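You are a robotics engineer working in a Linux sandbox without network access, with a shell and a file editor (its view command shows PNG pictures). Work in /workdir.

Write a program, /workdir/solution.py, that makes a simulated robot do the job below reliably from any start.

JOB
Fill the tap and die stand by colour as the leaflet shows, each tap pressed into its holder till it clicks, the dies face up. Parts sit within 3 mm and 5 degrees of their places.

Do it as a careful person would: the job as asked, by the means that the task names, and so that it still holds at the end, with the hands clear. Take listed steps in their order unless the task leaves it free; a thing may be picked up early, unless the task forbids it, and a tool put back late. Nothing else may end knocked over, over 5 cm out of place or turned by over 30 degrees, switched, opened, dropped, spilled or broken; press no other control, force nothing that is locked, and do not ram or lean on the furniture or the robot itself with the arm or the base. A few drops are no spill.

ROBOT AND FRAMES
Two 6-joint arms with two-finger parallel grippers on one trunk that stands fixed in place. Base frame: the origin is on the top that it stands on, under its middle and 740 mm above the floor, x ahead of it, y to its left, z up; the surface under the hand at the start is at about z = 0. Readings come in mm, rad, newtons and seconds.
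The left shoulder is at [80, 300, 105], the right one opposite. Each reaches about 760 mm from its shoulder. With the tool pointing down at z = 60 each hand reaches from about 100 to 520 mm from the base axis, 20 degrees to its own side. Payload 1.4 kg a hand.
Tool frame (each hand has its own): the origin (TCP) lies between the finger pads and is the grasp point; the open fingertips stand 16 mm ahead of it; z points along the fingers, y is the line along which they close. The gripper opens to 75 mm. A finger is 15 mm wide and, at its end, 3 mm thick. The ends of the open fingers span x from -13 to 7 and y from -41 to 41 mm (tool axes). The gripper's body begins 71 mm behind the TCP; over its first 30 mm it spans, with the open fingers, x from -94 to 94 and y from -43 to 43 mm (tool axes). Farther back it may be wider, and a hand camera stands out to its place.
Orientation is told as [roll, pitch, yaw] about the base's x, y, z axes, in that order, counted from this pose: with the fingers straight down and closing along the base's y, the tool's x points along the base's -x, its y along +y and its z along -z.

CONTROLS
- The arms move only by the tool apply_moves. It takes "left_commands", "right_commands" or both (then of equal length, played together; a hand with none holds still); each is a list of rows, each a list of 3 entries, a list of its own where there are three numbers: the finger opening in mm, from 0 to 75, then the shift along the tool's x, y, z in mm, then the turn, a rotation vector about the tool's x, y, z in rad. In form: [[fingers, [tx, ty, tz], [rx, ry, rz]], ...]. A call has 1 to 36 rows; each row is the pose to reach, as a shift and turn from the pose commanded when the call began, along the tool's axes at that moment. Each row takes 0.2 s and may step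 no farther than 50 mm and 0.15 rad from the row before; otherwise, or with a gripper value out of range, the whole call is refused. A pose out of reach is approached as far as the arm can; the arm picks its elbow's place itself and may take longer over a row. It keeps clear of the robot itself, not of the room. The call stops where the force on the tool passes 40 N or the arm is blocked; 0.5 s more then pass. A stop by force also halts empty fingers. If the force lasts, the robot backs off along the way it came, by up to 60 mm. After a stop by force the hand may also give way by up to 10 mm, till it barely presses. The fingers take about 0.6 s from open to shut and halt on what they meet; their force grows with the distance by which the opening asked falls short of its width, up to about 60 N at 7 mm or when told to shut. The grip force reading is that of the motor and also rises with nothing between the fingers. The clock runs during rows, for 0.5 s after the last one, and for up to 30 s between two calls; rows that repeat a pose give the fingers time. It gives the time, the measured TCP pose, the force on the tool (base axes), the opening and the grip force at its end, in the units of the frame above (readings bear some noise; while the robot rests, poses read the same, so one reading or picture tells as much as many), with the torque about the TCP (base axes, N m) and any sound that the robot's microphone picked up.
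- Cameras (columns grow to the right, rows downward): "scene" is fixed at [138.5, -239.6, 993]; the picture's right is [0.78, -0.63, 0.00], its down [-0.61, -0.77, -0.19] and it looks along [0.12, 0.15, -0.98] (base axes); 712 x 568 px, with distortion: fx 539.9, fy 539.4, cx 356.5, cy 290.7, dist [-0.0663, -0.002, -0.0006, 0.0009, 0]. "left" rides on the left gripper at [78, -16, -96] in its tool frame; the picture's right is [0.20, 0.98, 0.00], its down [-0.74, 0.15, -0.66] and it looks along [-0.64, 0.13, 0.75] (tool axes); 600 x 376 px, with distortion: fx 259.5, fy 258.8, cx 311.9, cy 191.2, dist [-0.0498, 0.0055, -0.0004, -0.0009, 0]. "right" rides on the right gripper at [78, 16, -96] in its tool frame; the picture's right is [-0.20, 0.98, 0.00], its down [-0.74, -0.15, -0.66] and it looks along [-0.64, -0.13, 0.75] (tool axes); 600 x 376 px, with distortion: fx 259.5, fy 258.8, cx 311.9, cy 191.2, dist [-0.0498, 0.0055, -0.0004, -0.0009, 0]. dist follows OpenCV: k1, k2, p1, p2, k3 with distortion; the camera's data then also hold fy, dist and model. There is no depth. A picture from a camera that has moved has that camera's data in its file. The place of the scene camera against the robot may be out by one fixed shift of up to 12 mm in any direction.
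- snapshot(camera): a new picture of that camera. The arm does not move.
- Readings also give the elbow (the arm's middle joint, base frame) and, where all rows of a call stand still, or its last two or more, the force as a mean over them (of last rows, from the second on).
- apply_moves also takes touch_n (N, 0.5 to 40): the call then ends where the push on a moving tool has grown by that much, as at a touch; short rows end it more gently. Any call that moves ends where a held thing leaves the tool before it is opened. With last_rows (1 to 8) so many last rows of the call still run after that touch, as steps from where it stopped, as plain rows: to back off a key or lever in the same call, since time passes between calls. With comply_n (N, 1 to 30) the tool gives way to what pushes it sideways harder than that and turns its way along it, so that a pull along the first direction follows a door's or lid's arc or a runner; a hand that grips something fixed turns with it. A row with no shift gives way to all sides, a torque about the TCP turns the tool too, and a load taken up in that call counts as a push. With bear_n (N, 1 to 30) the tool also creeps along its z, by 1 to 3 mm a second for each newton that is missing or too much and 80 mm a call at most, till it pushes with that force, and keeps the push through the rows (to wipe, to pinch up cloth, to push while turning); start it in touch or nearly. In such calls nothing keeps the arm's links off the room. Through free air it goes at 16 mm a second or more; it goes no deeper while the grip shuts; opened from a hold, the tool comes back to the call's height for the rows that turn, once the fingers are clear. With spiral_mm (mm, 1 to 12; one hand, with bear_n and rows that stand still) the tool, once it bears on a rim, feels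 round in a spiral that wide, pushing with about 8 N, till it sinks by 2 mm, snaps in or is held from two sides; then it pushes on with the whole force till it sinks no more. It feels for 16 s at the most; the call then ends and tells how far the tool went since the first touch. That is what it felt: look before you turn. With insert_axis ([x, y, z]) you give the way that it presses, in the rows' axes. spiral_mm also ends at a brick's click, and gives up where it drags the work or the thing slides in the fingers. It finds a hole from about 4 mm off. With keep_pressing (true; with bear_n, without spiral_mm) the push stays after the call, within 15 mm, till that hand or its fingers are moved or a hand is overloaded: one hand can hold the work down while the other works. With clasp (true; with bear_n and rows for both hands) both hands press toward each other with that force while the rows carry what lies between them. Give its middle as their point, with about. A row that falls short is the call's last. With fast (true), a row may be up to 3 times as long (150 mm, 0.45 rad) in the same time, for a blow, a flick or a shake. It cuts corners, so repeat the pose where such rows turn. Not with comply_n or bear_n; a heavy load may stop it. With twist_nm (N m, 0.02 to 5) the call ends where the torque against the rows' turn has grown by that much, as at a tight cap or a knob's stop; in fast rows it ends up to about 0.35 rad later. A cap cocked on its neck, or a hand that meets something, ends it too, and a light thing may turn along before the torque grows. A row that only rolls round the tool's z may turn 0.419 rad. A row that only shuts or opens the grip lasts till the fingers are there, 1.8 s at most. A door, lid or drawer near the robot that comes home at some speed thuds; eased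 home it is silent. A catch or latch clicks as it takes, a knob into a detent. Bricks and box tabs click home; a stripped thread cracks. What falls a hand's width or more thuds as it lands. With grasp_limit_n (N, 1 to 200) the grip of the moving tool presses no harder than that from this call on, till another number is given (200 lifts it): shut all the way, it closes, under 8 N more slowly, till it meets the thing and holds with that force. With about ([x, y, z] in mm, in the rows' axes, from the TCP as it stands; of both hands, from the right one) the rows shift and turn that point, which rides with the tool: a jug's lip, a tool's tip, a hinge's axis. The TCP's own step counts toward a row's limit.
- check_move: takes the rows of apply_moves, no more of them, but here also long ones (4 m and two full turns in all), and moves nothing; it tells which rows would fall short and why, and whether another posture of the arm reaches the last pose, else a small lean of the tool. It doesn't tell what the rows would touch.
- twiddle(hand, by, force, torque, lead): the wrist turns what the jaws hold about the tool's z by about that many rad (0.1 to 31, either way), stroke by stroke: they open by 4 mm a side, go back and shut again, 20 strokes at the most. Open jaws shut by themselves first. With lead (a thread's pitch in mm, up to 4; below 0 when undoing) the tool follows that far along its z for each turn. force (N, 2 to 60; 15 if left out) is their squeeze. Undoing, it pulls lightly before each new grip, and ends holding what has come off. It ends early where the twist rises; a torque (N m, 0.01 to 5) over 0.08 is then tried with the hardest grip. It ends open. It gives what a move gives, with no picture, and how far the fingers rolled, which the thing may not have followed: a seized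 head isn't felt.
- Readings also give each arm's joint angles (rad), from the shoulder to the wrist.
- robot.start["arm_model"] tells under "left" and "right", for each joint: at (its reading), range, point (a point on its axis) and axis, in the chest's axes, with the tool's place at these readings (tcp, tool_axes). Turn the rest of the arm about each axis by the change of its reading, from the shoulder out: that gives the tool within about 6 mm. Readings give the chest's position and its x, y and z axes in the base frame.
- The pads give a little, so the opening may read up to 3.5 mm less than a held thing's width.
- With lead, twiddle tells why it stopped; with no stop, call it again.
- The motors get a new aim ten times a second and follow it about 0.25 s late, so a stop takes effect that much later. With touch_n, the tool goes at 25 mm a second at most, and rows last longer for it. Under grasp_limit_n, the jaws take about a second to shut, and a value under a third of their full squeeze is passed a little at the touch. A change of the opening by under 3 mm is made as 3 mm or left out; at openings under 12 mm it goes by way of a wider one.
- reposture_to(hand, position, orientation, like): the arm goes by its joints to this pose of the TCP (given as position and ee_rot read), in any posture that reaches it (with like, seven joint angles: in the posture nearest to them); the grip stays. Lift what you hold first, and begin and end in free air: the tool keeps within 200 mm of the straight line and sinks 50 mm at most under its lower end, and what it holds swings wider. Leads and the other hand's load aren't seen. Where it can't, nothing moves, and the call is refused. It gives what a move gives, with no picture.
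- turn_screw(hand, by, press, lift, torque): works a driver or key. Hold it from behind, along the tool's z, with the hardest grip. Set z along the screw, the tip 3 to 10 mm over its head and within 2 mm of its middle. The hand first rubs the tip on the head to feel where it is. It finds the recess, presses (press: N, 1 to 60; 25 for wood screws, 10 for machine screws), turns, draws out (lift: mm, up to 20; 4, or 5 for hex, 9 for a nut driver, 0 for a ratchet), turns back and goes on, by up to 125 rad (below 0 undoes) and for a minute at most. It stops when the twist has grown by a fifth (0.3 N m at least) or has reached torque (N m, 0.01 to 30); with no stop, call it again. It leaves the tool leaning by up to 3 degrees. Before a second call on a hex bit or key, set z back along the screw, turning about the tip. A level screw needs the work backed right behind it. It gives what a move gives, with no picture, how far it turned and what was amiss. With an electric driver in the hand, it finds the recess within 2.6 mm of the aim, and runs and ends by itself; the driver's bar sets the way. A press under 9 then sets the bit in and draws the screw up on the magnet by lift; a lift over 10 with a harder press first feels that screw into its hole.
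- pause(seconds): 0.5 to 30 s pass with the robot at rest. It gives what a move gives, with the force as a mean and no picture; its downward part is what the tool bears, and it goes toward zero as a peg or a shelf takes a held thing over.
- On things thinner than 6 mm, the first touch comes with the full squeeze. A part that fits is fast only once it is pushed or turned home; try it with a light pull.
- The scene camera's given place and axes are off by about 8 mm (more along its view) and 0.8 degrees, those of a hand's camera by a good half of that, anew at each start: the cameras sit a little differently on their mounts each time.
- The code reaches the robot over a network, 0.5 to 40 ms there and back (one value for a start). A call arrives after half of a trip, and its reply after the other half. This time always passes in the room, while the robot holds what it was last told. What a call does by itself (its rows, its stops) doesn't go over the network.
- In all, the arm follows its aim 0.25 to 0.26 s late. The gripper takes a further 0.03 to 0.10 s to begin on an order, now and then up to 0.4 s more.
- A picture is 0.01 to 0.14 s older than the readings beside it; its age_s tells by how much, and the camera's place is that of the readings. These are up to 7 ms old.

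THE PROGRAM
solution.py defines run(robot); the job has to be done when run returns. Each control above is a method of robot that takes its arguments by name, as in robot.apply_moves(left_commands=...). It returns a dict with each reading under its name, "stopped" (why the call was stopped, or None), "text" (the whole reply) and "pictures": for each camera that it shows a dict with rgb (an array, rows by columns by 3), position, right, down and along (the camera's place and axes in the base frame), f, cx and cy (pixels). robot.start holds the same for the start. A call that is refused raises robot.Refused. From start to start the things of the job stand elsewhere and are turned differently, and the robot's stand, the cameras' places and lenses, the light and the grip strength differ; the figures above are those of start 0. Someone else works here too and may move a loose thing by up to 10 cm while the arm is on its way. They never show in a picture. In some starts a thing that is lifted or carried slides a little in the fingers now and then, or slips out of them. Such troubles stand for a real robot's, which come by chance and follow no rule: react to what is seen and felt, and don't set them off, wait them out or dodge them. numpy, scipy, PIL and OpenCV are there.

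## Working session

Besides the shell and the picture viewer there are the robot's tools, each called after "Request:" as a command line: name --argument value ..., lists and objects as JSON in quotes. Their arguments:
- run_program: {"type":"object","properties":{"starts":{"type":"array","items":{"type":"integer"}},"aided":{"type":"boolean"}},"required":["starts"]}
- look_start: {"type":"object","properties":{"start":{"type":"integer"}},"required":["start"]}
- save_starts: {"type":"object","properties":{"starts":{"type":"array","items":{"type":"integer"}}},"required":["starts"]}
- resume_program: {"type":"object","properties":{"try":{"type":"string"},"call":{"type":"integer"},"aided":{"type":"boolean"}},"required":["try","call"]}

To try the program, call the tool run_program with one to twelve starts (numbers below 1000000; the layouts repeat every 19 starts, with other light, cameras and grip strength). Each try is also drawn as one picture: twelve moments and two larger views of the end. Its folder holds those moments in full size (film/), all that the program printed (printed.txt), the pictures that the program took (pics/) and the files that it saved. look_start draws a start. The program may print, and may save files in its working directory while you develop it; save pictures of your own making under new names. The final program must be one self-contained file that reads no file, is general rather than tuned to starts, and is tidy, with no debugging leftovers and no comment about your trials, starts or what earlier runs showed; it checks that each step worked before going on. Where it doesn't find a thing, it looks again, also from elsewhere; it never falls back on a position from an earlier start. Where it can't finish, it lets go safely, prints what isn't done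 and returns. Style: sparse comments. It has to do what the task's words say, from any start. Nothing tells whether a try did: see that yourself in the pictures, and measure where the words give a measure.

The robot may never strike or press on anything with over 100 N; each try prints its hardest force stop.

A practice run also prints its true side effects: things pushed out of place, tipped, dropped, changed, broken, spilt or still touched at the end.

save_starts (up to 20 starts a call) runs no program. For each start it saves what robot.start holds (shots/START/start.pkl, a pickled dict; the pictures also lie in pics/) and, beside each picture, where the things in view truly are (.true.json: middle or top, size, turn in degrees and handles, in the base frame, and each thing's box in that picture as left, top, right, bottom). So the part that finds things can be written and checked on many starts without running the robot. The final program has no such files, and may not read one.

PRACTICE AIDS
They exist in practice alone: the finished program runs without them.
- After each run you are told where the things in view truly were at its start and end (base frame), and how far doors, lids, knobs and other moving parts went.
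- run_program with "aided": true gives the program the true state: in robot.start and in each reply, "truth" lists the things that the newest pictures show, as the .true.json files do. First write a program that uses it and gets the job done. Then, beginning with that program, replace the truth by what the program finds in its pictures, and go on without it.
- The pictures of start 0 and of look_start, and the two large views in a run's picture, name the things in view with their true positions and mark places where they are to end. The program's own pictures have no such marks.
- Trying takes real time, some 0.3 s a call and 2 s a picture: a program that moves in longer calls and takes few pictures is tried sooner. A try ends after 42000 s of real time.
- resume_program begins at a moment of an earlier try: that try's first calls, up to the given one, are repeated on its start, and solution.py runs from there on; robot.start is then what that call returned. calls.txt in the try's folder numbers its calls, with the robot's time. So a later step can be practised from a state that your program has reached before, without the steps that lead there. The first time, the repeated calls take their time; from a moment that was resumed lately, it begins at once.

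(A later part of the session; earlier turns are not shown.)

```bash
cd /workdir && cat src/a_geom.py src/b_vision.py
```

```text
import contextlib
import functools
import itertools

import cv2
import numpy as np
from scipy import ndimage
from scipy.spatial.transform import Rotation

UP = np.array([0.0, 0.0, 1.0])
DOWN = np.diag([-1.0, 1.0, -1.0])
COLOURS = ("yellow", "red", "green", "blue")


class Snag(Exception):
    """A step did not go as planned."""


# ---------------------------------------------------------------- geometry

def unit(v):
    return v / np.maximum(np.linalg.norm(v, axis=-1, keepdims=True), 1e-9)


def cross(a, b):
    a, b = np.asarray(a), np.asarray(b)
    return a[..., [1, 2, 0]] * b[..., [2, 0, 1]] - a[..., [2, 0, 1]] * b[..., [1, 2, 0]]


def norm(v):
    return np.linalg.norm(v, axis=-1)


def rot(v):
    return cv2.Rodrigues(np.asarray(v, float))[0]


def rotvec(R):
    return Rotation.from_matrix(R).as_rotvec()


def pose(R=None, p=(0, 0, 0)):
    T = np.eye(4)
    if R is not None:
        T[:3, :3] = R
    T[:3, 3] = p
    return T


def inv(T):
    return pose(T[:3, :3].T, -T[:3, :3].T @ T[:3, 3])


def at(T, P):
    return np.asarray(P, float) @ T[:3, :3].T + T[:3, 3]


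def shifted(T, d):
    return pose(T[:3, :3], T[:3, 3] + d)


def nudged(T, x):
    return T @ pose(rot(x[:3]), x[3:6])


def flat(x, y, z=0.0, yaw=0.0):
    return pose(rot(UP * yaw), (x, y, z))


def tool_rot(yaw, tilt):
    """Fingers closing level, leaning by tilt towards the heading yaw."""
    return rot(UP * yaw) @ rot([0, -tilt, 0]) @ DOWN


def turn_onto(a, b):
    c = cross(a, b)
    return rot(unit(c) * np.arctan2(np.linalg.norm(c), a @ b))


def angle(a, b):
    return np.degrees(np.arctan2(np.linalg.norm(cross(a, b)), a @ b))


def between(A, B, f):
    return pose(rot(rotvec(B[:3, :3] @ A[:3, :3].T) * f) @ A[:3, :3], A[:3, 3] * (1 - f) + B[:3, 3] * f)


def frame(y, z):
    x = unit(cross(y, z))
    return np.c_[x, cross(z, x), z]


def upright(T):
    return T[2, 2] > 0.7


def lying(T):
    return abs(T[2, 2]) <= 0.7


JOINTS = [0, 1, 3, 4, 5, 6]


class Chain:
    """Kinematics of one arm, referred to its upright posture."""
    ZERO = np.array([0, 0, 0, 0, np.pi / 2, 0])
    lean = np.eye(4)

    def __init__(self, model, chest):
        self.limits = np.array(model["range"])[JOINTS]
        self.zero = np.array(model["at"])[JOINTS]
        self.point = np.array(model["point"])[JOINTS] + chest
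        self.axis = unit(np.array(model["axis"])[JOINTS])
        self.tool = pose(Rotation.from_matrix(np.array(model["tool_axes"]).T).as_matrix(), model["tcp"] + chest)
        tool, self.point, axis = self.links(self.ZERO)
        self.zero, self.axis, self.tool = self.ZERO, np.round(axis), pose(None, tool[:3, 3])
        self.base = self.point[0, :2].copy()
        self.point[:, 1] = self.tool[1, 3] = self.base[1]
        self.wrist = np.array([self.point[5, 0], self.base[1], self.point[4, 2]])

    def links(self, q):
        T, points, axes = self.lean, [], []
        for p, a, turn in zip(self.point, self.axis, q - self.zero):
            points.append(at(T, p))
            axes.append(T[:3, :3] @ a)
            R = rot(a * turn)
            T = T @ pose(R, p - R @ p)
        return T @ self.tool, np.array(points), np.array(axes)

    def frames(self, Q):
        """Each link's displacement from the upright posture, for many postures at once."""
        T, out = self.lean, []
        for p, a, turn in zip(self.point, self.axis, (Q - self.zero).T):
            K, M = cross(np.eye(3), a), np.tile(np.eye(4), (len(Q), 1, 1))
            M[:, :3, :3] += np.sin(turn)[:, None, None] * K + (1 - np.cos(turn))[:, None, None] * (K @ K)
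            M[:, :3, 3] = p - M[:, :3, :3] @ p
            T = T @ M
            out.append(T)
        return out

    def fk(self, q):
        return self.links(q)[0]

    def jacobian(self, q, point=(0, 0, 0)):
        T, points, axes = self.links(q)
        return np.vstack([cross(axes, at(T, point) - points).T, axes.T])

    def ik(self, T):
        T = inv(self.lean) @ T
        R, P = T[:3, :3], self.point
        W = T[:3, 3] - R @ (self.tool[:3, 3] - self.wrist)
        heading = np.arctan2(W[1] - self.base[1], W[0] - self.base[0])
        R = rot(-UP * heading) @ R
        pitch = np.arctan2(R[0, 2], R[2, 2]) % (2 * np.pi)
        swing, roll = -np.arcsin(np.clip(R[1, 2], -1, 1)), np.arctan2(R[1, 0], R[1, 1])
        upper, fore, hand = (complex(d[2], d[0]) for d in (P[2] - P[1], P[3] - P[2], self.wrist - P[3]))
        goal = complex(W[2] - P[1, 2], np.hypot(*(W[:2] - self.base)) - P[1, 0] + P[0, 0]) - hand * np.exp(1j * pitch)
        c = (abs(goal) ** 2 - abs(upper) ** 2 - abs(fore) ** 2) / (2 * abs(upper) * abs(fore))
        if abs(c) > 1:
            return None
        elbow = np.arccos(c) - np.angle(fore / upper)
        shoulder = np.angle(goal / (upper + fore * np.exp(1j * elbow)))
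        return self.ZERO + np.array([heading * self.axis[0, 2], shoulder, elbow, pitch - shoulder - elbow,
                                     swing * self.axis[4, 0], roll * self.axis[5, 2]])

    def margin(self, q):
        return -1.0 if q is None else min((q - self.limits[:, 0]).min(), (self.limits[:, 1] - q).min())

    def weight(self, q):
        """Rough gravity torque on each joint, N m."""
        T, points, axes = self.links(q)
        masses = ((1, 1.2, points[1:3].mean(0)), (2, 1.0, points[2:4].mean(0)), (3, 0.45, points[4]),
                  (5, 0.9, at(T, (-35, 0, -100))))
        lever = np.array([sum(m * (p - points[j]) for last, m, p in masses if last >= j) for j in range(6)])
        return -9.81e-3 * (lever[:, 1] * axes[:, 0] - lever[:, 0] * axes[:, 1])


# ---------------------------------------------------------------- pictures

YELLOW, RED, GREEN, BLUE, TABLE, WOOD, STEEL, LIGHT = range(8)


def ramp(x, a, b):
    return np.clip((x - a) / (b - a), 0, 1)


def colour_maps(rgb):
    """Per pixel, how much it looks like each material, after white balance."""
    log, value = np.log(rgb + 8), rgb.max(2)
    rg, gb = log[..., 0] - log[..., 1], log[..., 1] - log[..., 2]
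    neutral = (np.abs(rg) < 0.16) & (np.abs(gb - 0.05) < 0.17) & (gb - rg < 0.3) & (value > 80) & (value < 245)
    cast = (np.median(rg[neutral]), np.median(gb[neutral])) if neutral.sum() > 1000 else (0, 0.06)
    rg, gb, lit = rg - float(cast[0]), gb - float(cast[1]), ramp(value, 14, 28)
    yellow = ramp(gb - 1.4 * np.abs(rg), 0.1, 0.8)
    red = ramp(rg - 0.45 * np.maximum(gb, 0), 0.05, 0.55)
    green = ramp(np.minimum(-rg, 1.5 * gb), 0.4, 0.9)
    blue = ramp(-rg - gb - 2 * np.maximum(gb, 0), 0.15, 0.9)
    table = ramp(np.minimum(-rg, 2 * gb), 0.06, 0.16) * (1 - green)
    wood = ramp(np.minimum(rg, gb), 0.1, 0.27) * ramp(np.maximum(red, yellow), 0.8, 0.3)
    steel = ramp(np.hypot(rg, gb), 0.24, 0.08) * ramp(value, 45, 70)
    return np.array([m * lit for m in (yellow, red, green, blue, table, wood, steel)] + [log.mean(2) * 1.5], np.float32)


def sample(image, uv, smooth=cv2.INTER_LINEAR):
    shape = uv.shape[:-1]
    uv = np.clip(uv, -3e4, 3e4).astype(np.float32).reshape(-1, shape[-1], 2)
    out = cv2.remap(image, uv, None, smooth, borderMode=cv2.BORDER_REPLICATE)
    return out.reshape(shape + image.shape[2:])


class View:
    """One picture with the pose of its camera."""

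    def __init__(self, picture):
        self.rgb = cv2.GaussianBlur(np.asarray(picture["rgb"], np.float32), (0, 0), 0.7)
        self.maps = colour_maps(self.rgb)
        self.size = np.array(self.rgb.shape[1::-1])
        self.focal = np.array([picture["f"], picture.get("fy", picture["f"])], float)
        self.centre = np.array([picture["cx"], picture["cy"]], float)
        self.dist = np.array(picture.get("dist", np.zeros(5)), float)
        axes = np.array([picture["right"], picture["down"], picture["along"]], float).T
        self.T = pose(Rotation.from_matrix(axes).as_matrix(), picture["position"])
        self.open = np.ones(self.rgb.shape[:2], np.uint8)
        self.source, self.state, self.plan = None, None, (None,)

    @property
    def eye(self):
        return self.T[:3, 3]

    def project(self, P, T=None):
        T = self.T if T is None else T
        X = (np.asarray(P, float) - T[:3, 3]) @ T[:3, :3]
        z = np.maximum(X[..., 2], 1e-3)
        x, y = X[..., 0] / z, X[..., 1] / z
        r2 = np.minimum(x * x + y * y, 4)
        k1, k2, p1, p2, k3 = self.dist
        g = 1 + r2 * (k1 + r2 * (k2 + r2 * k3))
        return np.stack([x * g + 2 * p1 * x * y + p2 * (r2 + 2 * x * x),
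                         y * g + 2 * p2 * x * y + p1 * (r2 + 2 * y * y)], -1) * self.focal + self.centre

    def rays(self, uv):
        K = np.array([[self.focal[0], 0, self.centre[0]], [0, self.focal[1], self.centre[1]], [0, 0, 1]])
        xy = cv2.undistortPoints(np.asarray(uv, float).reshape(-1, 1, 2), K, self.dist).reshape(-1, 2)
        return unit(np.c_[xy, np.ones(len(xy))]) @ self.T[:3, :3].T

    def on_plane(self, uv, z):
        d = self.rays(uv)
        return self.eye + d * ((z - self.eye[2]) / np.minimum(d[:, 2], -1e-3))[:, None]

    def sees(self, uv, border=3):
        ok = ((uv >= border) & (uv < self.size - 1 - border)).all(-1)
        ij = np.where(ok[..., None], uv, 0).round().astype(int)
        return ok & (self.open[ij[..., 1], ij[..., 0]] > 0)

    def kind_at(self, kind, uv):
        uv = np.clip(uv, 0, self.size - 1.001)
        uv[..., 1] += kind * self.size[1]
        return sample(self.maps.reshape(-1, self.size[0]), uv)

    def scale(self, p):
        """Pixels per millimetre at a point."""
        return self.focal[0] / max((p - self.eye) @ self.T[:3, 2], 20.0)


# ---------------------------------------------------------------- shapes

def edges(P, along, out, kind, side=1):
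    """Rows of edge samples: point, tangent, outward way, material, and the side it lies on (0: any step in colour)."""
    rows = np.empty((len(P), 11))
    rows[:, :3], rows[:, 3:6], rows[:, 6:9], rows[:, 9], rows[:, 10] = P, along, out, kind, side
    return rows


def line(a, b, out, kind, n, side=1):
    a, b = np.array(a, float), np.array(b, float)
    f = 0.1 + 0.8 * np.arange(n)[:, None] / max(n - 1, 1)
    return edges(a + (b - a) * f, unit(b - a), out, kind, side)


@functools.cache
def spokes(n):
    a = (np.arange(n) + 0.5) * 2 * np.pi / n
    out = np.c_[np.cos(a), np.sin(a), np.zeros(n)]
    return out, cross(UP, out)


def circle(centre, r, kind, n, side=1):
    out, along = spokes(n)
    return edges(centre + r * out, along, out, kind, side)


def rectangle(centre, hx, hy, kind, nx, ny):
    c = np.array(centre, float)
    return np.vstack([line(c + (s * hx, -hy, 0), c + (s * hx, hy, 0), (s, 0, 0), kind, ny) for s in (1, -1)]
                     + [line(c + (-hx, s * hy, 0), c + (hx, s * hy, 0), (0, s, 0), kind, nx) for s in (1, -1)])


def limbs(eye, r, z0, z1, kind, n):
    spread = np.arccos(min(r / max(np.hypot(eye[0], eye[1]), 1e-6), 1.0))
    if spread < 0.5:
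        return np.zeros((0, 11))
    rows = []
    for a in np.arctan2(eye[1], eye[0]) + np.array([spread, -spread]):
        out = np.array([np.cos(a), np.sin(a), 0])
        rows.append(line(r * out + UP * z0, r * out + UP * z1, out, kind, n))
    return np.vstack(rows)


def facing(rows, eye):
    return ((eye - rows[:, :3]) * rows[:, 6:9]).sum(1) > 0


def blocked(P, eye, r, z0, z1):
    """Whether an upright cylinder lies between the points and the eye."""
    d = eye - P
    a, b = np.maximum((d[:, :2] ** 2).sum(1), 1e-9), (P[:, :2] * d[:, :2]).sum(1)
    disc = b * b - a * ((P[:, :2] ** 2).sum(1) - r * r)
    root = np.sqrt(np.maximum(disc, 0))
    dz = np.where(np.abs(d[:, 2]) < 1e-6, 1e-6, d[:, 2])
    t0, t1 = (z0 - P[:, 2]) / dz, (z1 - P[:, 2]) / dz
    first = np.maximum(np.maximum((-b - root) / a, np.minimum(t0, t1)), 0)
    return (disc > 0) & (first < np.minimum(np.minimum((-b + root) / a, np.maximum(t0, t1)), 1))


def drum(eye, r, z0, z1, kind, n, m, side=1):
    """The silhouette of a cylinder."""
    rows = [limbs(eye, r, z0, z1, kind, m)]
    for z, way in ((z1, 1), (z0, -1)):
        rim = circle(UP * z, r, kind, n)
        rows.append(rim[facing(rim, eye) != ((eye[2] - z) * way > 0)])
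        rows[-1][:, 8] = way
    rows = np.vstack(rows)
    rows[:, 10] = side
    return rows


def stripe(eye, r, z0, z1, kind, n):
    """Both edges of a painted band, where it faces the eye."""
    rows = []
    for z, way in ((z1, 1), (z0, -1)):
        rim = circle(UP * z, r, kind, n)
        rim = rim[(unit(eye - rim[:, :3]) * rim[:, 6:9]).sum(1) > 0.35]
        rim[:, 6:9] = UP * way
        rows.append(rim)
    return np.vstack(rows)


PAD = np.array([0.0, 0.0, 12.0])


def toe(tilt):
    """How far the fingertips reach below the pad's point."""
    return 4 * np.cos(tilt) + max(6 * np.sin(tilt), -11 * np.sin(tilt))


class Part:
    """A round part, with its origin in the middle of its foot."""

    def __init__(self, colour):
        self.colour, self.name = colour, COLOURS[colour] + " " + type(self).__name__.lower()

    def hold(self, T, tilt):
        """Where the pads' point goes to take the part at T."""
        waist, bite = self.bite(T, tilt)
        p = at(T, UP * waist)
        return np.r_[p[:2], max(p[2] - bite, 1.0) + toe(tilt)]

    def laid(self, x, y, z, yaw, sag=0):
        """The pose on its side, with the marked spot over (x, y) and the foot dipping by the angle sag."""
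        R = rot(UP * yaw) @ rot([0, np.pi / 2 - sag, 0])
        low = min(R[2, 2] * (end - self.mark) - r * np.cos(sag) for r, *ends in self.solids for end in ends)
        return pose(R, (x, y, z - low) - R[:, 2] * self.mark)

    def visible(self, rows, eye):
        rows = np.vstack(rows)
        for r, z0, z1 in self.solids:
            rows = rows[~blocked(rows[:, :3], eye, r - 0.5, z0 + 0.5, z1 - 0.5)]
        return rows


class Die(Part):
    rest, depth, sags = 0.0, 4.0, (0.0,)

    def __init__(self, colour):
        super().__init__(colour)
        self.radius, self.height = ((15, 11), (19, 14), (22.5, 18), (27.5, 22))[colour]
        self.solids, self.mark, self.slim = [(self.radius, 0, self.height)], self.height / 2, self.radius
        self.weight = 6.3e-5 * np.pi * self.radius ** 2 * self.height
        self.spot = STEEL, self.height, np.array([0.65, 0.9, 1.15, 1.5]) * self.radius
        self.place = np.array([-17.5, Stand.COLUMNS[colour], Stand.height - self.depth])

    def bite(self, T, tilt):
        return self.mark, 8 if lying(T) else self.mark - max(5, 0.37 * self.height) + 2 * abs(tilt)

    def outline(self, eye):
        r, middle = self.radius, self.height / 2
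        way = np.sign(eye[2] - middle)
        far = circle(UP * (middle + way * (middle - 0.5)), r - 0.4, STEEL, 48)
        near = circle(UP * (middle + way * (middle - 1.0)), r, LIGHT, 48)
        band = stripe(eye, r + 0.1, middle - 2, middle + 2, self.colour, 32)
        if abs(eye[2] - middle) - middle > 0.22 * norm(eye):
            return np.vstack([far[~facing(far, eye)], near[facing(near, eye)], band])
        under = circle(UP * (middle - way * (middle - 0.7)), r - 0.3, LIGHT, 24, 0)
        return np.vstack([band, limbs(eye, r, middle - 2, middle + 2, self.colour, 4), under[facing(under, eye)]])


class Holder(Part):
    radius, slim, height, mark, weight, rest, depth, sags = 19.0, 19.0, 46.0, 30.0, 1.5, 0.0, 20.0, (0.0, 0.3)
    solids = [(12.2, 0, 20), (18.9, 21, 38.5), (13, 38.5, 45.4)]

    def __init__(self, colour):
        super().__init__(colour)
        self.spot = colour, 28.0, (0, 17, 32, 45)
        self.place = np.array([42.5, Stand.COLUMNS[colour], Stand.height - self.depth])

    def bite(self, T, tilt):
        return self.mark, 6

    def outline(self, eye):
        nose, lip = drum(eye, 13, 41, 45.3, STEEL, 32, 0), circle(UP * 45.2, 13, LIGHT, 32)
        stub = drum(eye, 12.2, 0.5, 19, LIGHT, 24, 5, -1)
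        rows = [drum(eye, 18.95, 21.3, 38.4, self.colour, 40, 6), nose[nose[:, 2] > 44], stub[stub[:, 2] < 18.5]]
        return self.visible(rows + [lip[facing(lip, eye) & (eye[2] > 46 + 0.4 * norm(eye))]], eye)


class Tap(Part):
    rest, depth, mark, sags = 5.0, 24.0, 50.5, (0.02,)

    def __init__(self, colour):
        super().__init__(colour)
        self.radius, self.slim, self.height = ((5, 4.9, 88), (7, 5.5, 98), (8.5, 7, 112), (10.5, 7.9, 118))[colour]
        self.solids = [(self.slim, 0, self.height - 32), (self.radius, self.height - 32, self.height)]
        self.weight = 7.5e-5 * np.pi * self.slim ** 2 * self.height
        self.spot = colour, 55.0, (0, 4, 14, 24), 6
        self.place = np.array([42.5, Stand.COLUMNS[colour], Stand.height - Holder.depth + Holder.height - self.depth])
        self.ring = (47.2, 46.8, 48.2, 48.8)[colour]

    def bite(self, T, tilt):
        return 66 if lying(T) else self.height - 16, 9

    def outline(self, eye):
        r, z0, z1 = self.slim + 0.1, self.ring, self.ring + 5.6
        sides = limbs(eye, self.slim, 16, z0, LIGHT, 8)
        sides[:, 10] = 0
        return np.vstack([stripe(eye, r, z0, z1, self.colour, 24), limbs(eye, r, z0 + 0.5, z1 - 0.5, self.colour, 4), sides])


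class Plinth:
    """The stand or the rack, as far as it hides the foot of a part in it."""
    solids, height = [(40, 0, 25)], 27


class Stand:
    COLUMNS = (102.0, 37.0, -30.0, -102.0)
    name, solids, height, half = "stand", (), 26.0, np.array([69.2, 140.1])

    def label(self, colour):
        return np.array([-57.15, self.COLUMNS[colour], self.height])

    def outline(self, eye):
        rim = rectangle(UP * self.height, *self.half, WOOD, 16, 32)
        rows = [rim[~facing(rim, eye)]]
        for colour, y in enumerate(self.COLUMNS):
            rows += [circle((42.45, y, self.height), 12.85, LIGHT, 20, -1), rectangle(self.label(colour), 8.2, 22.2, colour, 3, 8)]
        return np.vstack(rows)


# ---------------------------------------------------------------- edge fitting

def pixel_normals(view, T, rows):
    p = view.project(at(T, rows[:, :3]))
    t = unit(view.project(at(T, rows[:, :3] + 0.3 * rows[:, 3:6])) - p)
    n = np.c_[t[:, 1], -t[:, 0]]
    way = ((view.project(at(T, rows[:, :3] + 0.3 * rows[:, 6:9])) - p) * n).sum(1)
    return p, n * np.where(way < 0, -1, 1)[:, None]


def exposed(view, shape, T, others=()):
    rows = shape.outline(at(inv(T), view.eye))
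    P = at(T, rows[:, :3])
    keep = view.sees(view.project(P))
    for other, where in others:
        if isinstance(shape, Part) and norm(cross(where[:3, 3] - T[:3, 3], unit(view.eye - T[:3, 3]))) > other.height + shape.height + 30:
            continue
        back = inv(where)
        for r, z0, z1 in other.solids:
            keep &= ~blocked(at(back, P), at(back, view.eye), r + 2, z0 - 1, z1 + 2)
    return rows[keep], keep.mean() if len(keep) else 0.0


def contrast(view, rows, p, n, step):
    """How well the pixels p separate each sample's material from its surroundings, 0 to 1."""
    kind, side = rows[:, 9].astype(int), rows[:, 10]
    rise = side * (view.kind_at(kind, p - step * n) - view.kind_at(kind, p + step * n))
    if not side.all():
        rise = np.where(side, rise, 1.5 * norm(np.log((sample(view.rgb, p - step * n) + 8) / (sample(view.rgb, p + step * n) + 8))))
    return np.clip(rise, 0, 1)


def trace(view, T, rows, reach):
    p, n = pixel_normals(view, T, rows)
    s = np.arange(-reach - 1, reach + 1.01, 0.5)
    G = p + n * s[:, None, None]
    colour = sample(view.rgb, G, cv2.INTER_CUBIC)
    slope, s = np.linalg.norm(colour[2:] - colour[:-2], axis=-1), s[1:-1]
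    fitting = contrast(view, rows, G[1:-1], n, 1.5)
    peak = (slope[1:-1] >= slope[:-2]) & (slope[1:-1] >= slope[2:])
    merit = (np.sqrt(slope) * fitting * np.exp(-0.5 * (s[:, None] / reach) ** 2))[1:-1] * peak
    j, i = merit.argmax(0) + 1, np.arange(len(p))
    a, b, c = slope[j - 1, i], slope[j, i], slope[j + 1, i]
    offset = s[j] + 0.25 * np.clip((a - c) / np.minimum(a - 2 * b + c, -1e-6), -1, 1)
    weight = ramp(fitting[j, i], 0.08, 0.3) * ramp(b, 2, 6) * (merit.max(0) > 0)
    return p + n * offset[:, None], n, weight


def best_shift(view, shape, T, shifts, others=(), step=2.0):
    rows = exposed(view, shape, T, others)[0]
    if len(rows) < 8:
        return T
    n = pixel_normals(view, T, rows)[1]
    p = view.project(at(T, rows[:, :3]) + shifts[:, None])
    score = (np.sqrt(contrast(view, rows, p, n, step)) * view.sees(p)).mean(1)
    far = np.linalg.norm(shifts, axis=1)
    return shifted(T, shifts[np.argmax(score - 0.03 * far / far.max())])


def disc(radius, step):
    g = np.arange(-int(radius / step), int(radius / step) + 1) * step
    P = np.stack(np.meshgrid(g, g, [0.0]), -1).reshape(-1, 3)
    return P[np.linalg.norm(P, axis=1) <= radius]


class Fit:
    """Pose of a shape from its edges in a picture; spread is the prior's sigma in the shape's own axes."""

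    def __init__(self, view, shape, T, spread, others=(), reaches=(5, 3, 2)):
        spread = np.asarray(spread, float)
        prior = np.linalg.inv(np.diag(spread ** 2) if spread.ndim == 1 else spread)
        start, x = T, np.zeros(6)
        self.T, self.info, self.support, self.count, self.shown = T, np.zeros((6, 6)), 0.0, 0, 0.0
        self.view, self.camera, self.shape = view, view.T, shape
        for reach in reaches:
            rows, self.shown = exposed(view, shape, self.T, others)
            if len(rows) < 8:
                self.support = self.count = 0.0
                return
            q, n, w = trace(view, self.T, rows, reach)
            P, sigma = rows[:, :3], 0.4 * np.sqrt(max(len(rows) / 25, 1))
            for _ in range(4):
                p = view.project(at(self.T, P + 1e-4 * np.eye(4, 3, -1)[:, None]))
                e, slope = ((p[0] - q) * n).sum(1), ((p[1:] - p[0]) * n).sum(2).T * 1e4
                A = np.hstack([cross(P, slope), slope])
                k = w / (1 + (e / (0.25 * reach)) ** 2) / sigma ** 2
                self.info = A.T @ (A * k[:, None])
                x = x - np.linalg.solve(self.info + prior, A.T @ (k * e) + prior @ x)
                self.T = nudged(start, x)
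            good = (np.abs(((view.project(at(self.T, P)) - q) * n).sum(1)) < 1.0) * w
            self.support, self.count = good.mean(), good.sum()


class Fingers:
    """Outline of the two fingers in the tool frame."""
    INNER = np.array([[6, 0, 16], [-4.7, 0, 16.2], [-14.2, 0, 6], [-21.9, 0, -4], [-31.7, 0, -18], [-41.8, 0, -32]])
    OUTER = np.array([[6, 2.6, 16], [6.7, 7, -11.5], [7.2, 19.2, -42]])

    def __init__(self, gap):
        self.gap = gap

    def outline(self, eye):
        rows = []
        for s in (1, -1):
            inner, outer = (V * (1, s, 1) + (0, s * self.gap / 2, 0) for V in (self.INNER, self.OUTER))
            rows += [line(a, b, (-1, -s, 1), LIGHT, n, -1) for a, b, n in zip(inner, inner[1:], (4, 5, 5, 6, 6))]
            rows += [line(a, b, (0, s, 0), LIGHT, n, -1) for a, b, n in zip(outer, outer[1:], (12, 18))]
            rows.append(line(inner[0], outer[0], UP, LIGHT, 2, -1))
        return np.vstack(rows)

    def hulls(self):
        tip = [(x, y, 16) for x in (6, -5) for y in (0, 2.6)]
        waist = [(x, y, -11.5) for x in (7, -28) for y in (0, 7)]
        root = [(x, y, z) for x, z in ((7, -42), (5, -54), (-15, -80), (-60, -55)) for y in (0, 26)]
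        parts = [np.array(V) * (1, s, 1) + (0, s * self.gap / 2, 0) for V in (tip + waist, waist + root) for s in (1, -1)]
        wide = max(self.gap / 2 + 28, 52)
        return parts + [np.array([(x, y, z) for x in (-8, -90) for y in (-wide, wide) for z in (-60, -110)])]

    def balls(self):
        out = []
        for z, back, thick in ((14.5, -5, 3), (7, -13, 4), (-3, -21, 6), (-14, -29, 9), (-28, -39, 14), (-44, -52, 20), (-60, -70, 26)):
            r = thick / 2
            for x in np.linspace(back + r, 7 - r, int((7 - back) / (r + 8)) + 1):
                out += [(x, s * (self.gap / 2 + r), z, r) for s in (1, -1)]
        return out


# ---------------------------------------------------------------- searching a picture

FIELD = np.mgrid[-70:740:3, -720:460:3, 0:1].astype(float)[..., 0].transpose(1, 2, 0)


def annulus(inner, outer):
    g = np.arange(-int(outer / 3), int(outer / 3) + 1) * 3
    d = np.hypot(*np.meshgrid(g, g))
    K = ((d >= inner) & (d <= outer)).astype(np.float32)
    return K / K.sum()


def spots(view, kind, z, radii, lonely=1, count=3, allowed=True):
    """Places at height z where the picture shows a patch of one material, of about the given size."""
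    key = z, view.T.tobytes()
    if view.plan[0] != key:
        P = FIELD + UP * z
        uv, ahead = view.project(P), (P - view.eye) @ view.T[:3, 2]
        view.plan = key, uv, view.sees(uv) & (ahead > 0.55 * np.linalg.norm(P - view.eye, axis=-1)) & (view.focal[0] > 0.4 * ahead)
    plan = sample(view.maps[kind], view.plan[1]) * view.plan[2]
    score = cv2.filter2D(plan, -1, annulus(*radii[:2])) - lonely * cv2.filter2D(plan, -1, annulus(*radii[2:]))
    i, j = np.nonzero((score >= cv2.dilate(score, np.ones((9, 9)))) & (score > 0.1 + 0.1 / lonely) & allowed)
    out = []
    for p in FIELD[i, j][np.argsort(-score[i, j])]:
        if len(out) < count and all(np.linalg.norm(p - o) > 20 for o in out):
            out.append(p)
    return out


def find_stand(view, stand):
    """The stand's best fit in a picture, starting from pairs of its labels."""
    labels = [spots(view, c, stand.height, (0, 8, 32, 45), count=5) for c in range(4)]
    guesses = []
    for a, b in itertools.combinations(range(4), 2):
        for p, q in itertools.product(labels[a], labels[b]):
            if 0.75 < np.linalg.norm(p - q) / (stand.COLUMNS[a] - stand.COLUMNS[b]) < 1.3:
                T = flat(0, 0, 0, np.arctan2(q[0] - p[0], p[1] - q[1]))
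                T = shifted(T, (p + q - at(T, stand.label(a) + stand.label(b))) * (0.5, 0.5, 0))
                uv = view.project(at(T, [(x, y, stand.height) for x in (-30, 0, 20) for y in range(-120, 121, 30)]))
                near = sum(any(np.linalg.norm((at(T, stand.label(c)) - p)[:2]) < 22 for p in labels[c]) for c in range(4))
                guesses.append((near + 4 * (view.kind_at(WOOD, uv) * view.sees(uv)).mean(), T))
    fits = []
    for merit, T in sorted(guesses, key=lambda g: -g[0])[:3]:
        T = Fit(view, stand, T, [0.05] * 3 + [15] * 3, reaches=(10, 8, 5)).T
        fits.append(Fit(view, stand, T, [0.05] * 3 + [15] * 3))
    return max(fits, key=lambda f: f.count, default=None)
```

```bash
cd /workdir && cat src/e_bench.py
```

```text
# ---------------------------------------------------------------- what is where

class Bench:
    """The robot's knowledge of the bench, kept up from its pictures."""
    RACK_HALF, RACK_HEIGHT, PITCH = np.array([125.0, 24.0]), 27.0, 65.0
    # Look-out poses about an arm's base: inward heading, radius, height, turn, tilt, finger opening.
    LOOKOUTS = ((0, 280, 170, 0, 15, 75), (5, 200, 170, -50, 5, 55), (10, 150, 155, 0, -3, 75), (30, 240, 190, 0, 20, 30),
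                (55, 190, 170, 50, 4, 75), (55, 270, 195, 0, 20, 10), (45, 320, 185, -50, 20, 45), (15, 300, 180, 50, 15, 75),
                (15, 200, 190, 0, 10, 75))

    def __init__(self, robot):
        self.robot, self.scene, self.ground = robot, Camera(), Ground()
        self.arms = [Arm(robot, side) for side in ("right", "left")]
        self.shapes = [kind(colour) for kind in (Die, Holder, Tap) for colour in range(4)]
        self.things, self.last_seen, self.sightings, self.stand, self.rack = {}, {}, [], None, None

    def picture(self, arm=None):
        name = arm.side if arm else "scene"
        view = View(self.robot.snapshot(camera=name)["pictures"][name])
        view.source, view.state, view.gap = (arm, (arm.q, arm.way), arm.gap) if arm else (self.scene, view.T, None)
        view.arms = [(other, other.posture, other.gap) for other in self.arms if other is not arm]
        return self.aimed(view)

    def aimed(self, view):
        """Gives a picture its camera's present estimate, and masks the robot in it."""
        view.T = view.source.camera(view.state)
        view.open[:] = 1
        if view.source is not self.scene:
            view.source.mask(view, view.gap)
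        for arm, q, gap in view.arms:
            centres, radii = arm.balls(q[None], gap)
            balls = list(zip(centres[0], radii)) + [(p, r) for a, b, r in arm.bones(q[None]) for p in np.linspace(a[0], b[0], 8)]
            for p, r in balls:
                if (p - view.eye) @ view.T[:3, 2] > 0.6 * np.linalg.norm(p - view.eye):
                    cv2.circle(view.open, view.project(p).round().astype(int).tolist(), int(r * view.scale(p)), 0, -1)
        return view

    def others(self, shape):
        return [(s, t.T) for s, t in self.things.items() if s is not shape]

    def forget(self, shape):
        self.last_seen[shape] = self.things.pop(shape).T[:3, 3]

    def match(self, view, shape, T, reach, spread=(0.005, 0.005, 0.005, 5, 5, 3), others=None):
        """Fits a shape to a picture within reach of the pose T."""
        others = self.others(shape) if others is None else others
        d = T[:3, 3] - view.eye
        if isinstance(shape, Part):
            if d @ view.T[:3, 2] < 0.5 * norm(d):
                return Fit(view, shape, T, spread, reaches=())
            if upright(T) and (isinstance(shape, Tap) or self.on_stand(T[:3, 3])):
                others = others + [(Plinth, flat(*T[:2, 3]))]
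        if reach:
            step = np.clip(1.6 / view.scale(T[:3, 3]), reach / 20, reach / 2)
            T = best_shift(view, shape, T, disc(reach, step), others)
        back = np.kron(np.eye(2), T[:3, :3].T)
        return Fit(view, shape, T, back @ np.diag(np.square(spread)) @ back.T, others, (4, 3, 2))

    def leeway(self, shape, T):
        """How far a resting part's pose may differ from T, as turns about and shifts along the base's axes."""
        if lying(T):
            return 0.06, 0.06, 0.12, 4, 4, 2
        if self.on_stand(T[:3, 3]):
            return 0.04, 0.04, 0.005, 4, 4, 2.5
        return 0.005, 0.005, 0.005, 4, 4, 0.6 if isinstance(shape, Tap) else 2

    @staticmethod
    def sure(fit):
        return fit.support > 0.5 and fit.count > {Stand: 60, Die: 24, Holder: 26, Tap: 15}[type(fit.shape)] * (0.4 if fit.support > 0.85 else 1)

    def sight_stand(self, view, reach, others=()):
        fit = self.match(view, self.stand.shape, self.stand.T, reach, [0.02] * 3 + [6] * 3, self.others(None) + list(others))
        if self.sure(fit):
            self.sightings.append(Sighting(self.stand, fit))
            return fit

    def look(self, arm, held=None):
        """Takes a picture with a hand's camera, and learns from all that it shows."""
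        view = self.picture(arm)
        carried = [(held[0], arm.T @ held[1])] if held else []
        self.sightings = [s for s in self.sightings if s.source is not arm or np.abs(s.state[0] - arm.q).max() > 0.07]
        self.sight_stand(view, 6, carried)
        for shape, thing in self.things.items():
            if view.scale(thing.T[:3, 3]) > 0.9 and not self.on_stand(thing.T[:3, 3]) and thing.T[2, 2] > 0.99:
                fit = self.match(view, shape, thing.T, 7, others=self.others(shape) + carried)
                if self.sure(fit):
                    self.sightings.append(Sighting(thing, fit))
        adjust(self.sightings, 1)
        self.ground.carve(self.aimed(view))
        return view

    def merit(self, views, shape, T, reach):
        """How strongly the pictures speak for a part at T, and where they put it."""
        total, weights, sum_p = 0.0, 1e-6, T[:3, 3] * 1e-6
        for view in views:
            size = view.scale(T[:3, 3])
            if size < 0.42 or not view.sees(view.project(at(T, UP * shape.height / 2))):
                continue
            fit = self.match(view, shape, T, reach)
            weight = fit.shown * min(size, 1.2)
            total += weight * np.clip(fit.support - 0.45, -0.1, 1)
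            if self.sure(fit):
                weights, sum_p = weights + weight ** 2, sum_p + weight ** 2 * fit.T[:3, 3]
        return total, shifted(T, (sum_p / weights - T[:3, 3]) * (1, 1, 0))

    def discover(self, views, shape, reach=8):
        """Searches pictures for a part that stands anywhere on the bench or in the rack."""
        guesses, allowed = [], self.ground.near_bare(FIELD)
        for view in views:
            for p in spots(view, *shape.spot, allowed=allowed):
                fit = self.match(view, shape, flat(p[0], p[1], shape.rest), 12)
                if fit.support > 0.4:
                    guesses.append((fit.count, flat(*fit.T[:2, 3], shape.rest)))
        tried = []
        for count, T in sorted(guesses, key=lambda g: -g[0]):
            if len(tried) < 5 and all(norm(T[:3, 3] - t[:3, 3]) > 12 for _, t in tried):
                tried.append(self.merit(views, shape, T, reach))
        merit, T = max(tried, key=lambda t: t[0], default=(0, None))
        self.log = [(round(m, 2), t[:2, 3].round()) for m, t in tried]  #D
        if merit > 0.15:
            self.things[shape] = Thing(shape, T)
        return merit > 0.15

    def find_rack(self, views, taps):
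        """Finds the white rack round any tap that was found, then looks for the others in its holes."""
        seeds = [self.things[tap].T[:2, 3] for tap in taps if tap in self.things]
        poses = [flat(*p, 0, yaw) @ flat(x * self.PITCH, 0) for p in seeds for x in (0.5, 1.5) for yaw in np.radians(range(0, 360, 2))]
        if not poses:
            return
        top = np.array([(x, y, self.RACK_HEIGHT) for x in range(-117, 118, 13) for y in (-17, 17)])
        beside = np.vstack([top * (1, 1.9, 1), [(x, y, self.RACK_HEIGHT) for x in (-136, 136) for y in range(-16, 17, 4)]])
        score = np.zeros(len(poses))
        for points, weight in ((top, 1), (beside, -0.7)):
            P = np.array([at(T, points) for T in poses])
            for view in views:
                uv = view.project(P)
                score += weight * ((view.kind_at(STEEL, uv) - 0.5) * view.sees(uv)).mean(1)
        self.rack = poses[score.argmax()]
        holes = [self.rack @ flat(x * self.PITCH, 0, Tap.rest) for x in (-1.5, -0.5, 0.5, 1.5)]
        for tap in taps:
            if tap not in self.things or min(norm((self.things[tap].T - T)[:2, 3]) for T in holes) > 10:
                self.things.pop(tap, None)
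                merit, T = max((self.merit(views, tap, flat(*T[:3, 3]), 8) for T in holes), key=lambda m: m[0])
                if merit > 0.15:
                    self.things[tap] = Thing(tap, T)

    def calibrate(self, views, reach):
        self.sightings = []
        for view in views:
            self.aimed(view)
            if not self.sight_stand(view, min(reach, 25)) and view.first:
                self.sightings.append(Sighting(self.stand, view.first))
            wide = view.source is not self.scene and view.source is not self.arms[0]
            for thing in self.things.values():
                if view.scale(thing.T[:3, 3]) > 0.42:
                    fit = self.match(view, thing.shape, thing.T, reach if wide else min(reach, 10))
                    if self.sure(fit):
                        self.sightings.append(Sighting(thing, fit))
        adjust(self.sightings)
        for view in views:
            self.aimed(view)

    def chart(self, views):
        self.ground = Ground()
        for view in views:
            self.ground.carve(view)

    def explain(self):
        """Takes what is known by its shape out of the height map."""
        if self.rack is not None:
            self.ground.explain(self.rack, self.RACK_HALF, 16)
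        self.ground.explain(self.stand.T, Stand.half, 12)
        self.ground.explain(self.stand.T, Stand.half + (-45, 30), 10, 10)
        for arm in self.arms:
            self.ground.explain(flat(*arm.chain.base), (40, 100), 10, 10)
            self.ground.explain(flat(*arm.chain.base), 0, 125, 10)
            for lookout in self.LOOKOUTS:
                self.ground.explain(flat(*arm.lookout(*lookout[:5])[:2, 3]), 0, 110, lookout[2] - 30)
        for shape, thing in self.things.items():
            for z in np.linspace(0, shape.height, 5):
                self.ground.explain(flat(*at(thing.T, UP * z)[:2]), 0, shape.radius + 12)

    def home(self, shape):
        """Where a part belongs."""
        return flat(*at(self.stand.T, shape.place))

    def on_stand(self, p):
        return (np.abs(at(inv(self.stand.T), p)[:2]) < Stand.half).all()

    def survey(self):
        """Looks round from above both bases, learns the cameras' errors, and finds stand and parts."""
        views = []
        for arm in self.arms[::-1]:
            for i, lookout in enumerate(self.LOOKOUTS):
                arm.opening = lookout[5]
                arm.run([arm.chain.ik(arm.lookout(*lookout[:5]))])
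                views += [self.picture(source) for source in [arm] + [None] * (i in (2, 5, 8))]
        for arm in self.arms:
            arm.fit_mount([(view, view.gap) for view in views if view.source is arm])
        stand = Stand()
        for view in views:
            fit = find_stand(self.aimed(view), stand)
            view.first = fit if fit and self.sure(fit) else None
        fits = [view.first for view in views if view.first]
        if not fits:
            return False
        middle = min(fits, key=lambda f: sum(np.linalg.norm(f.T[:3, 3] - g.T[:3, 3]) for g in fits)).T
        self.stand = Thing(stand, flat(*middle[:2, 3], 0, np.arctan2(middle[1, 0], middle[0, 0])))
        adjust([Sighting(self.stand, fit) for fit in fits if np.linalg.norm(fit.T[:3, 3] - middle[:3, 3]) < 90])
        self.calibrate(views, 12)
        trusted = [view for view in views if view.source is not self.arms[1]]
        self.chart(trusted)
        for shape in self.shapes:
            self.discover(trusted[::2], shape)
        self.calibrate(views, 35)
        self.calibrate(views, 10)
        self.chart(views)
        for shape in self.shapes:
            self.things.pop(shape, None)
            self.discover(views, shape)
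        self.find_rack(views, self.shapes[8:])
        self.calibrate(views, 6)
        self.chart(views)
        self.explain()
        self.views = views  #D
        return True
```

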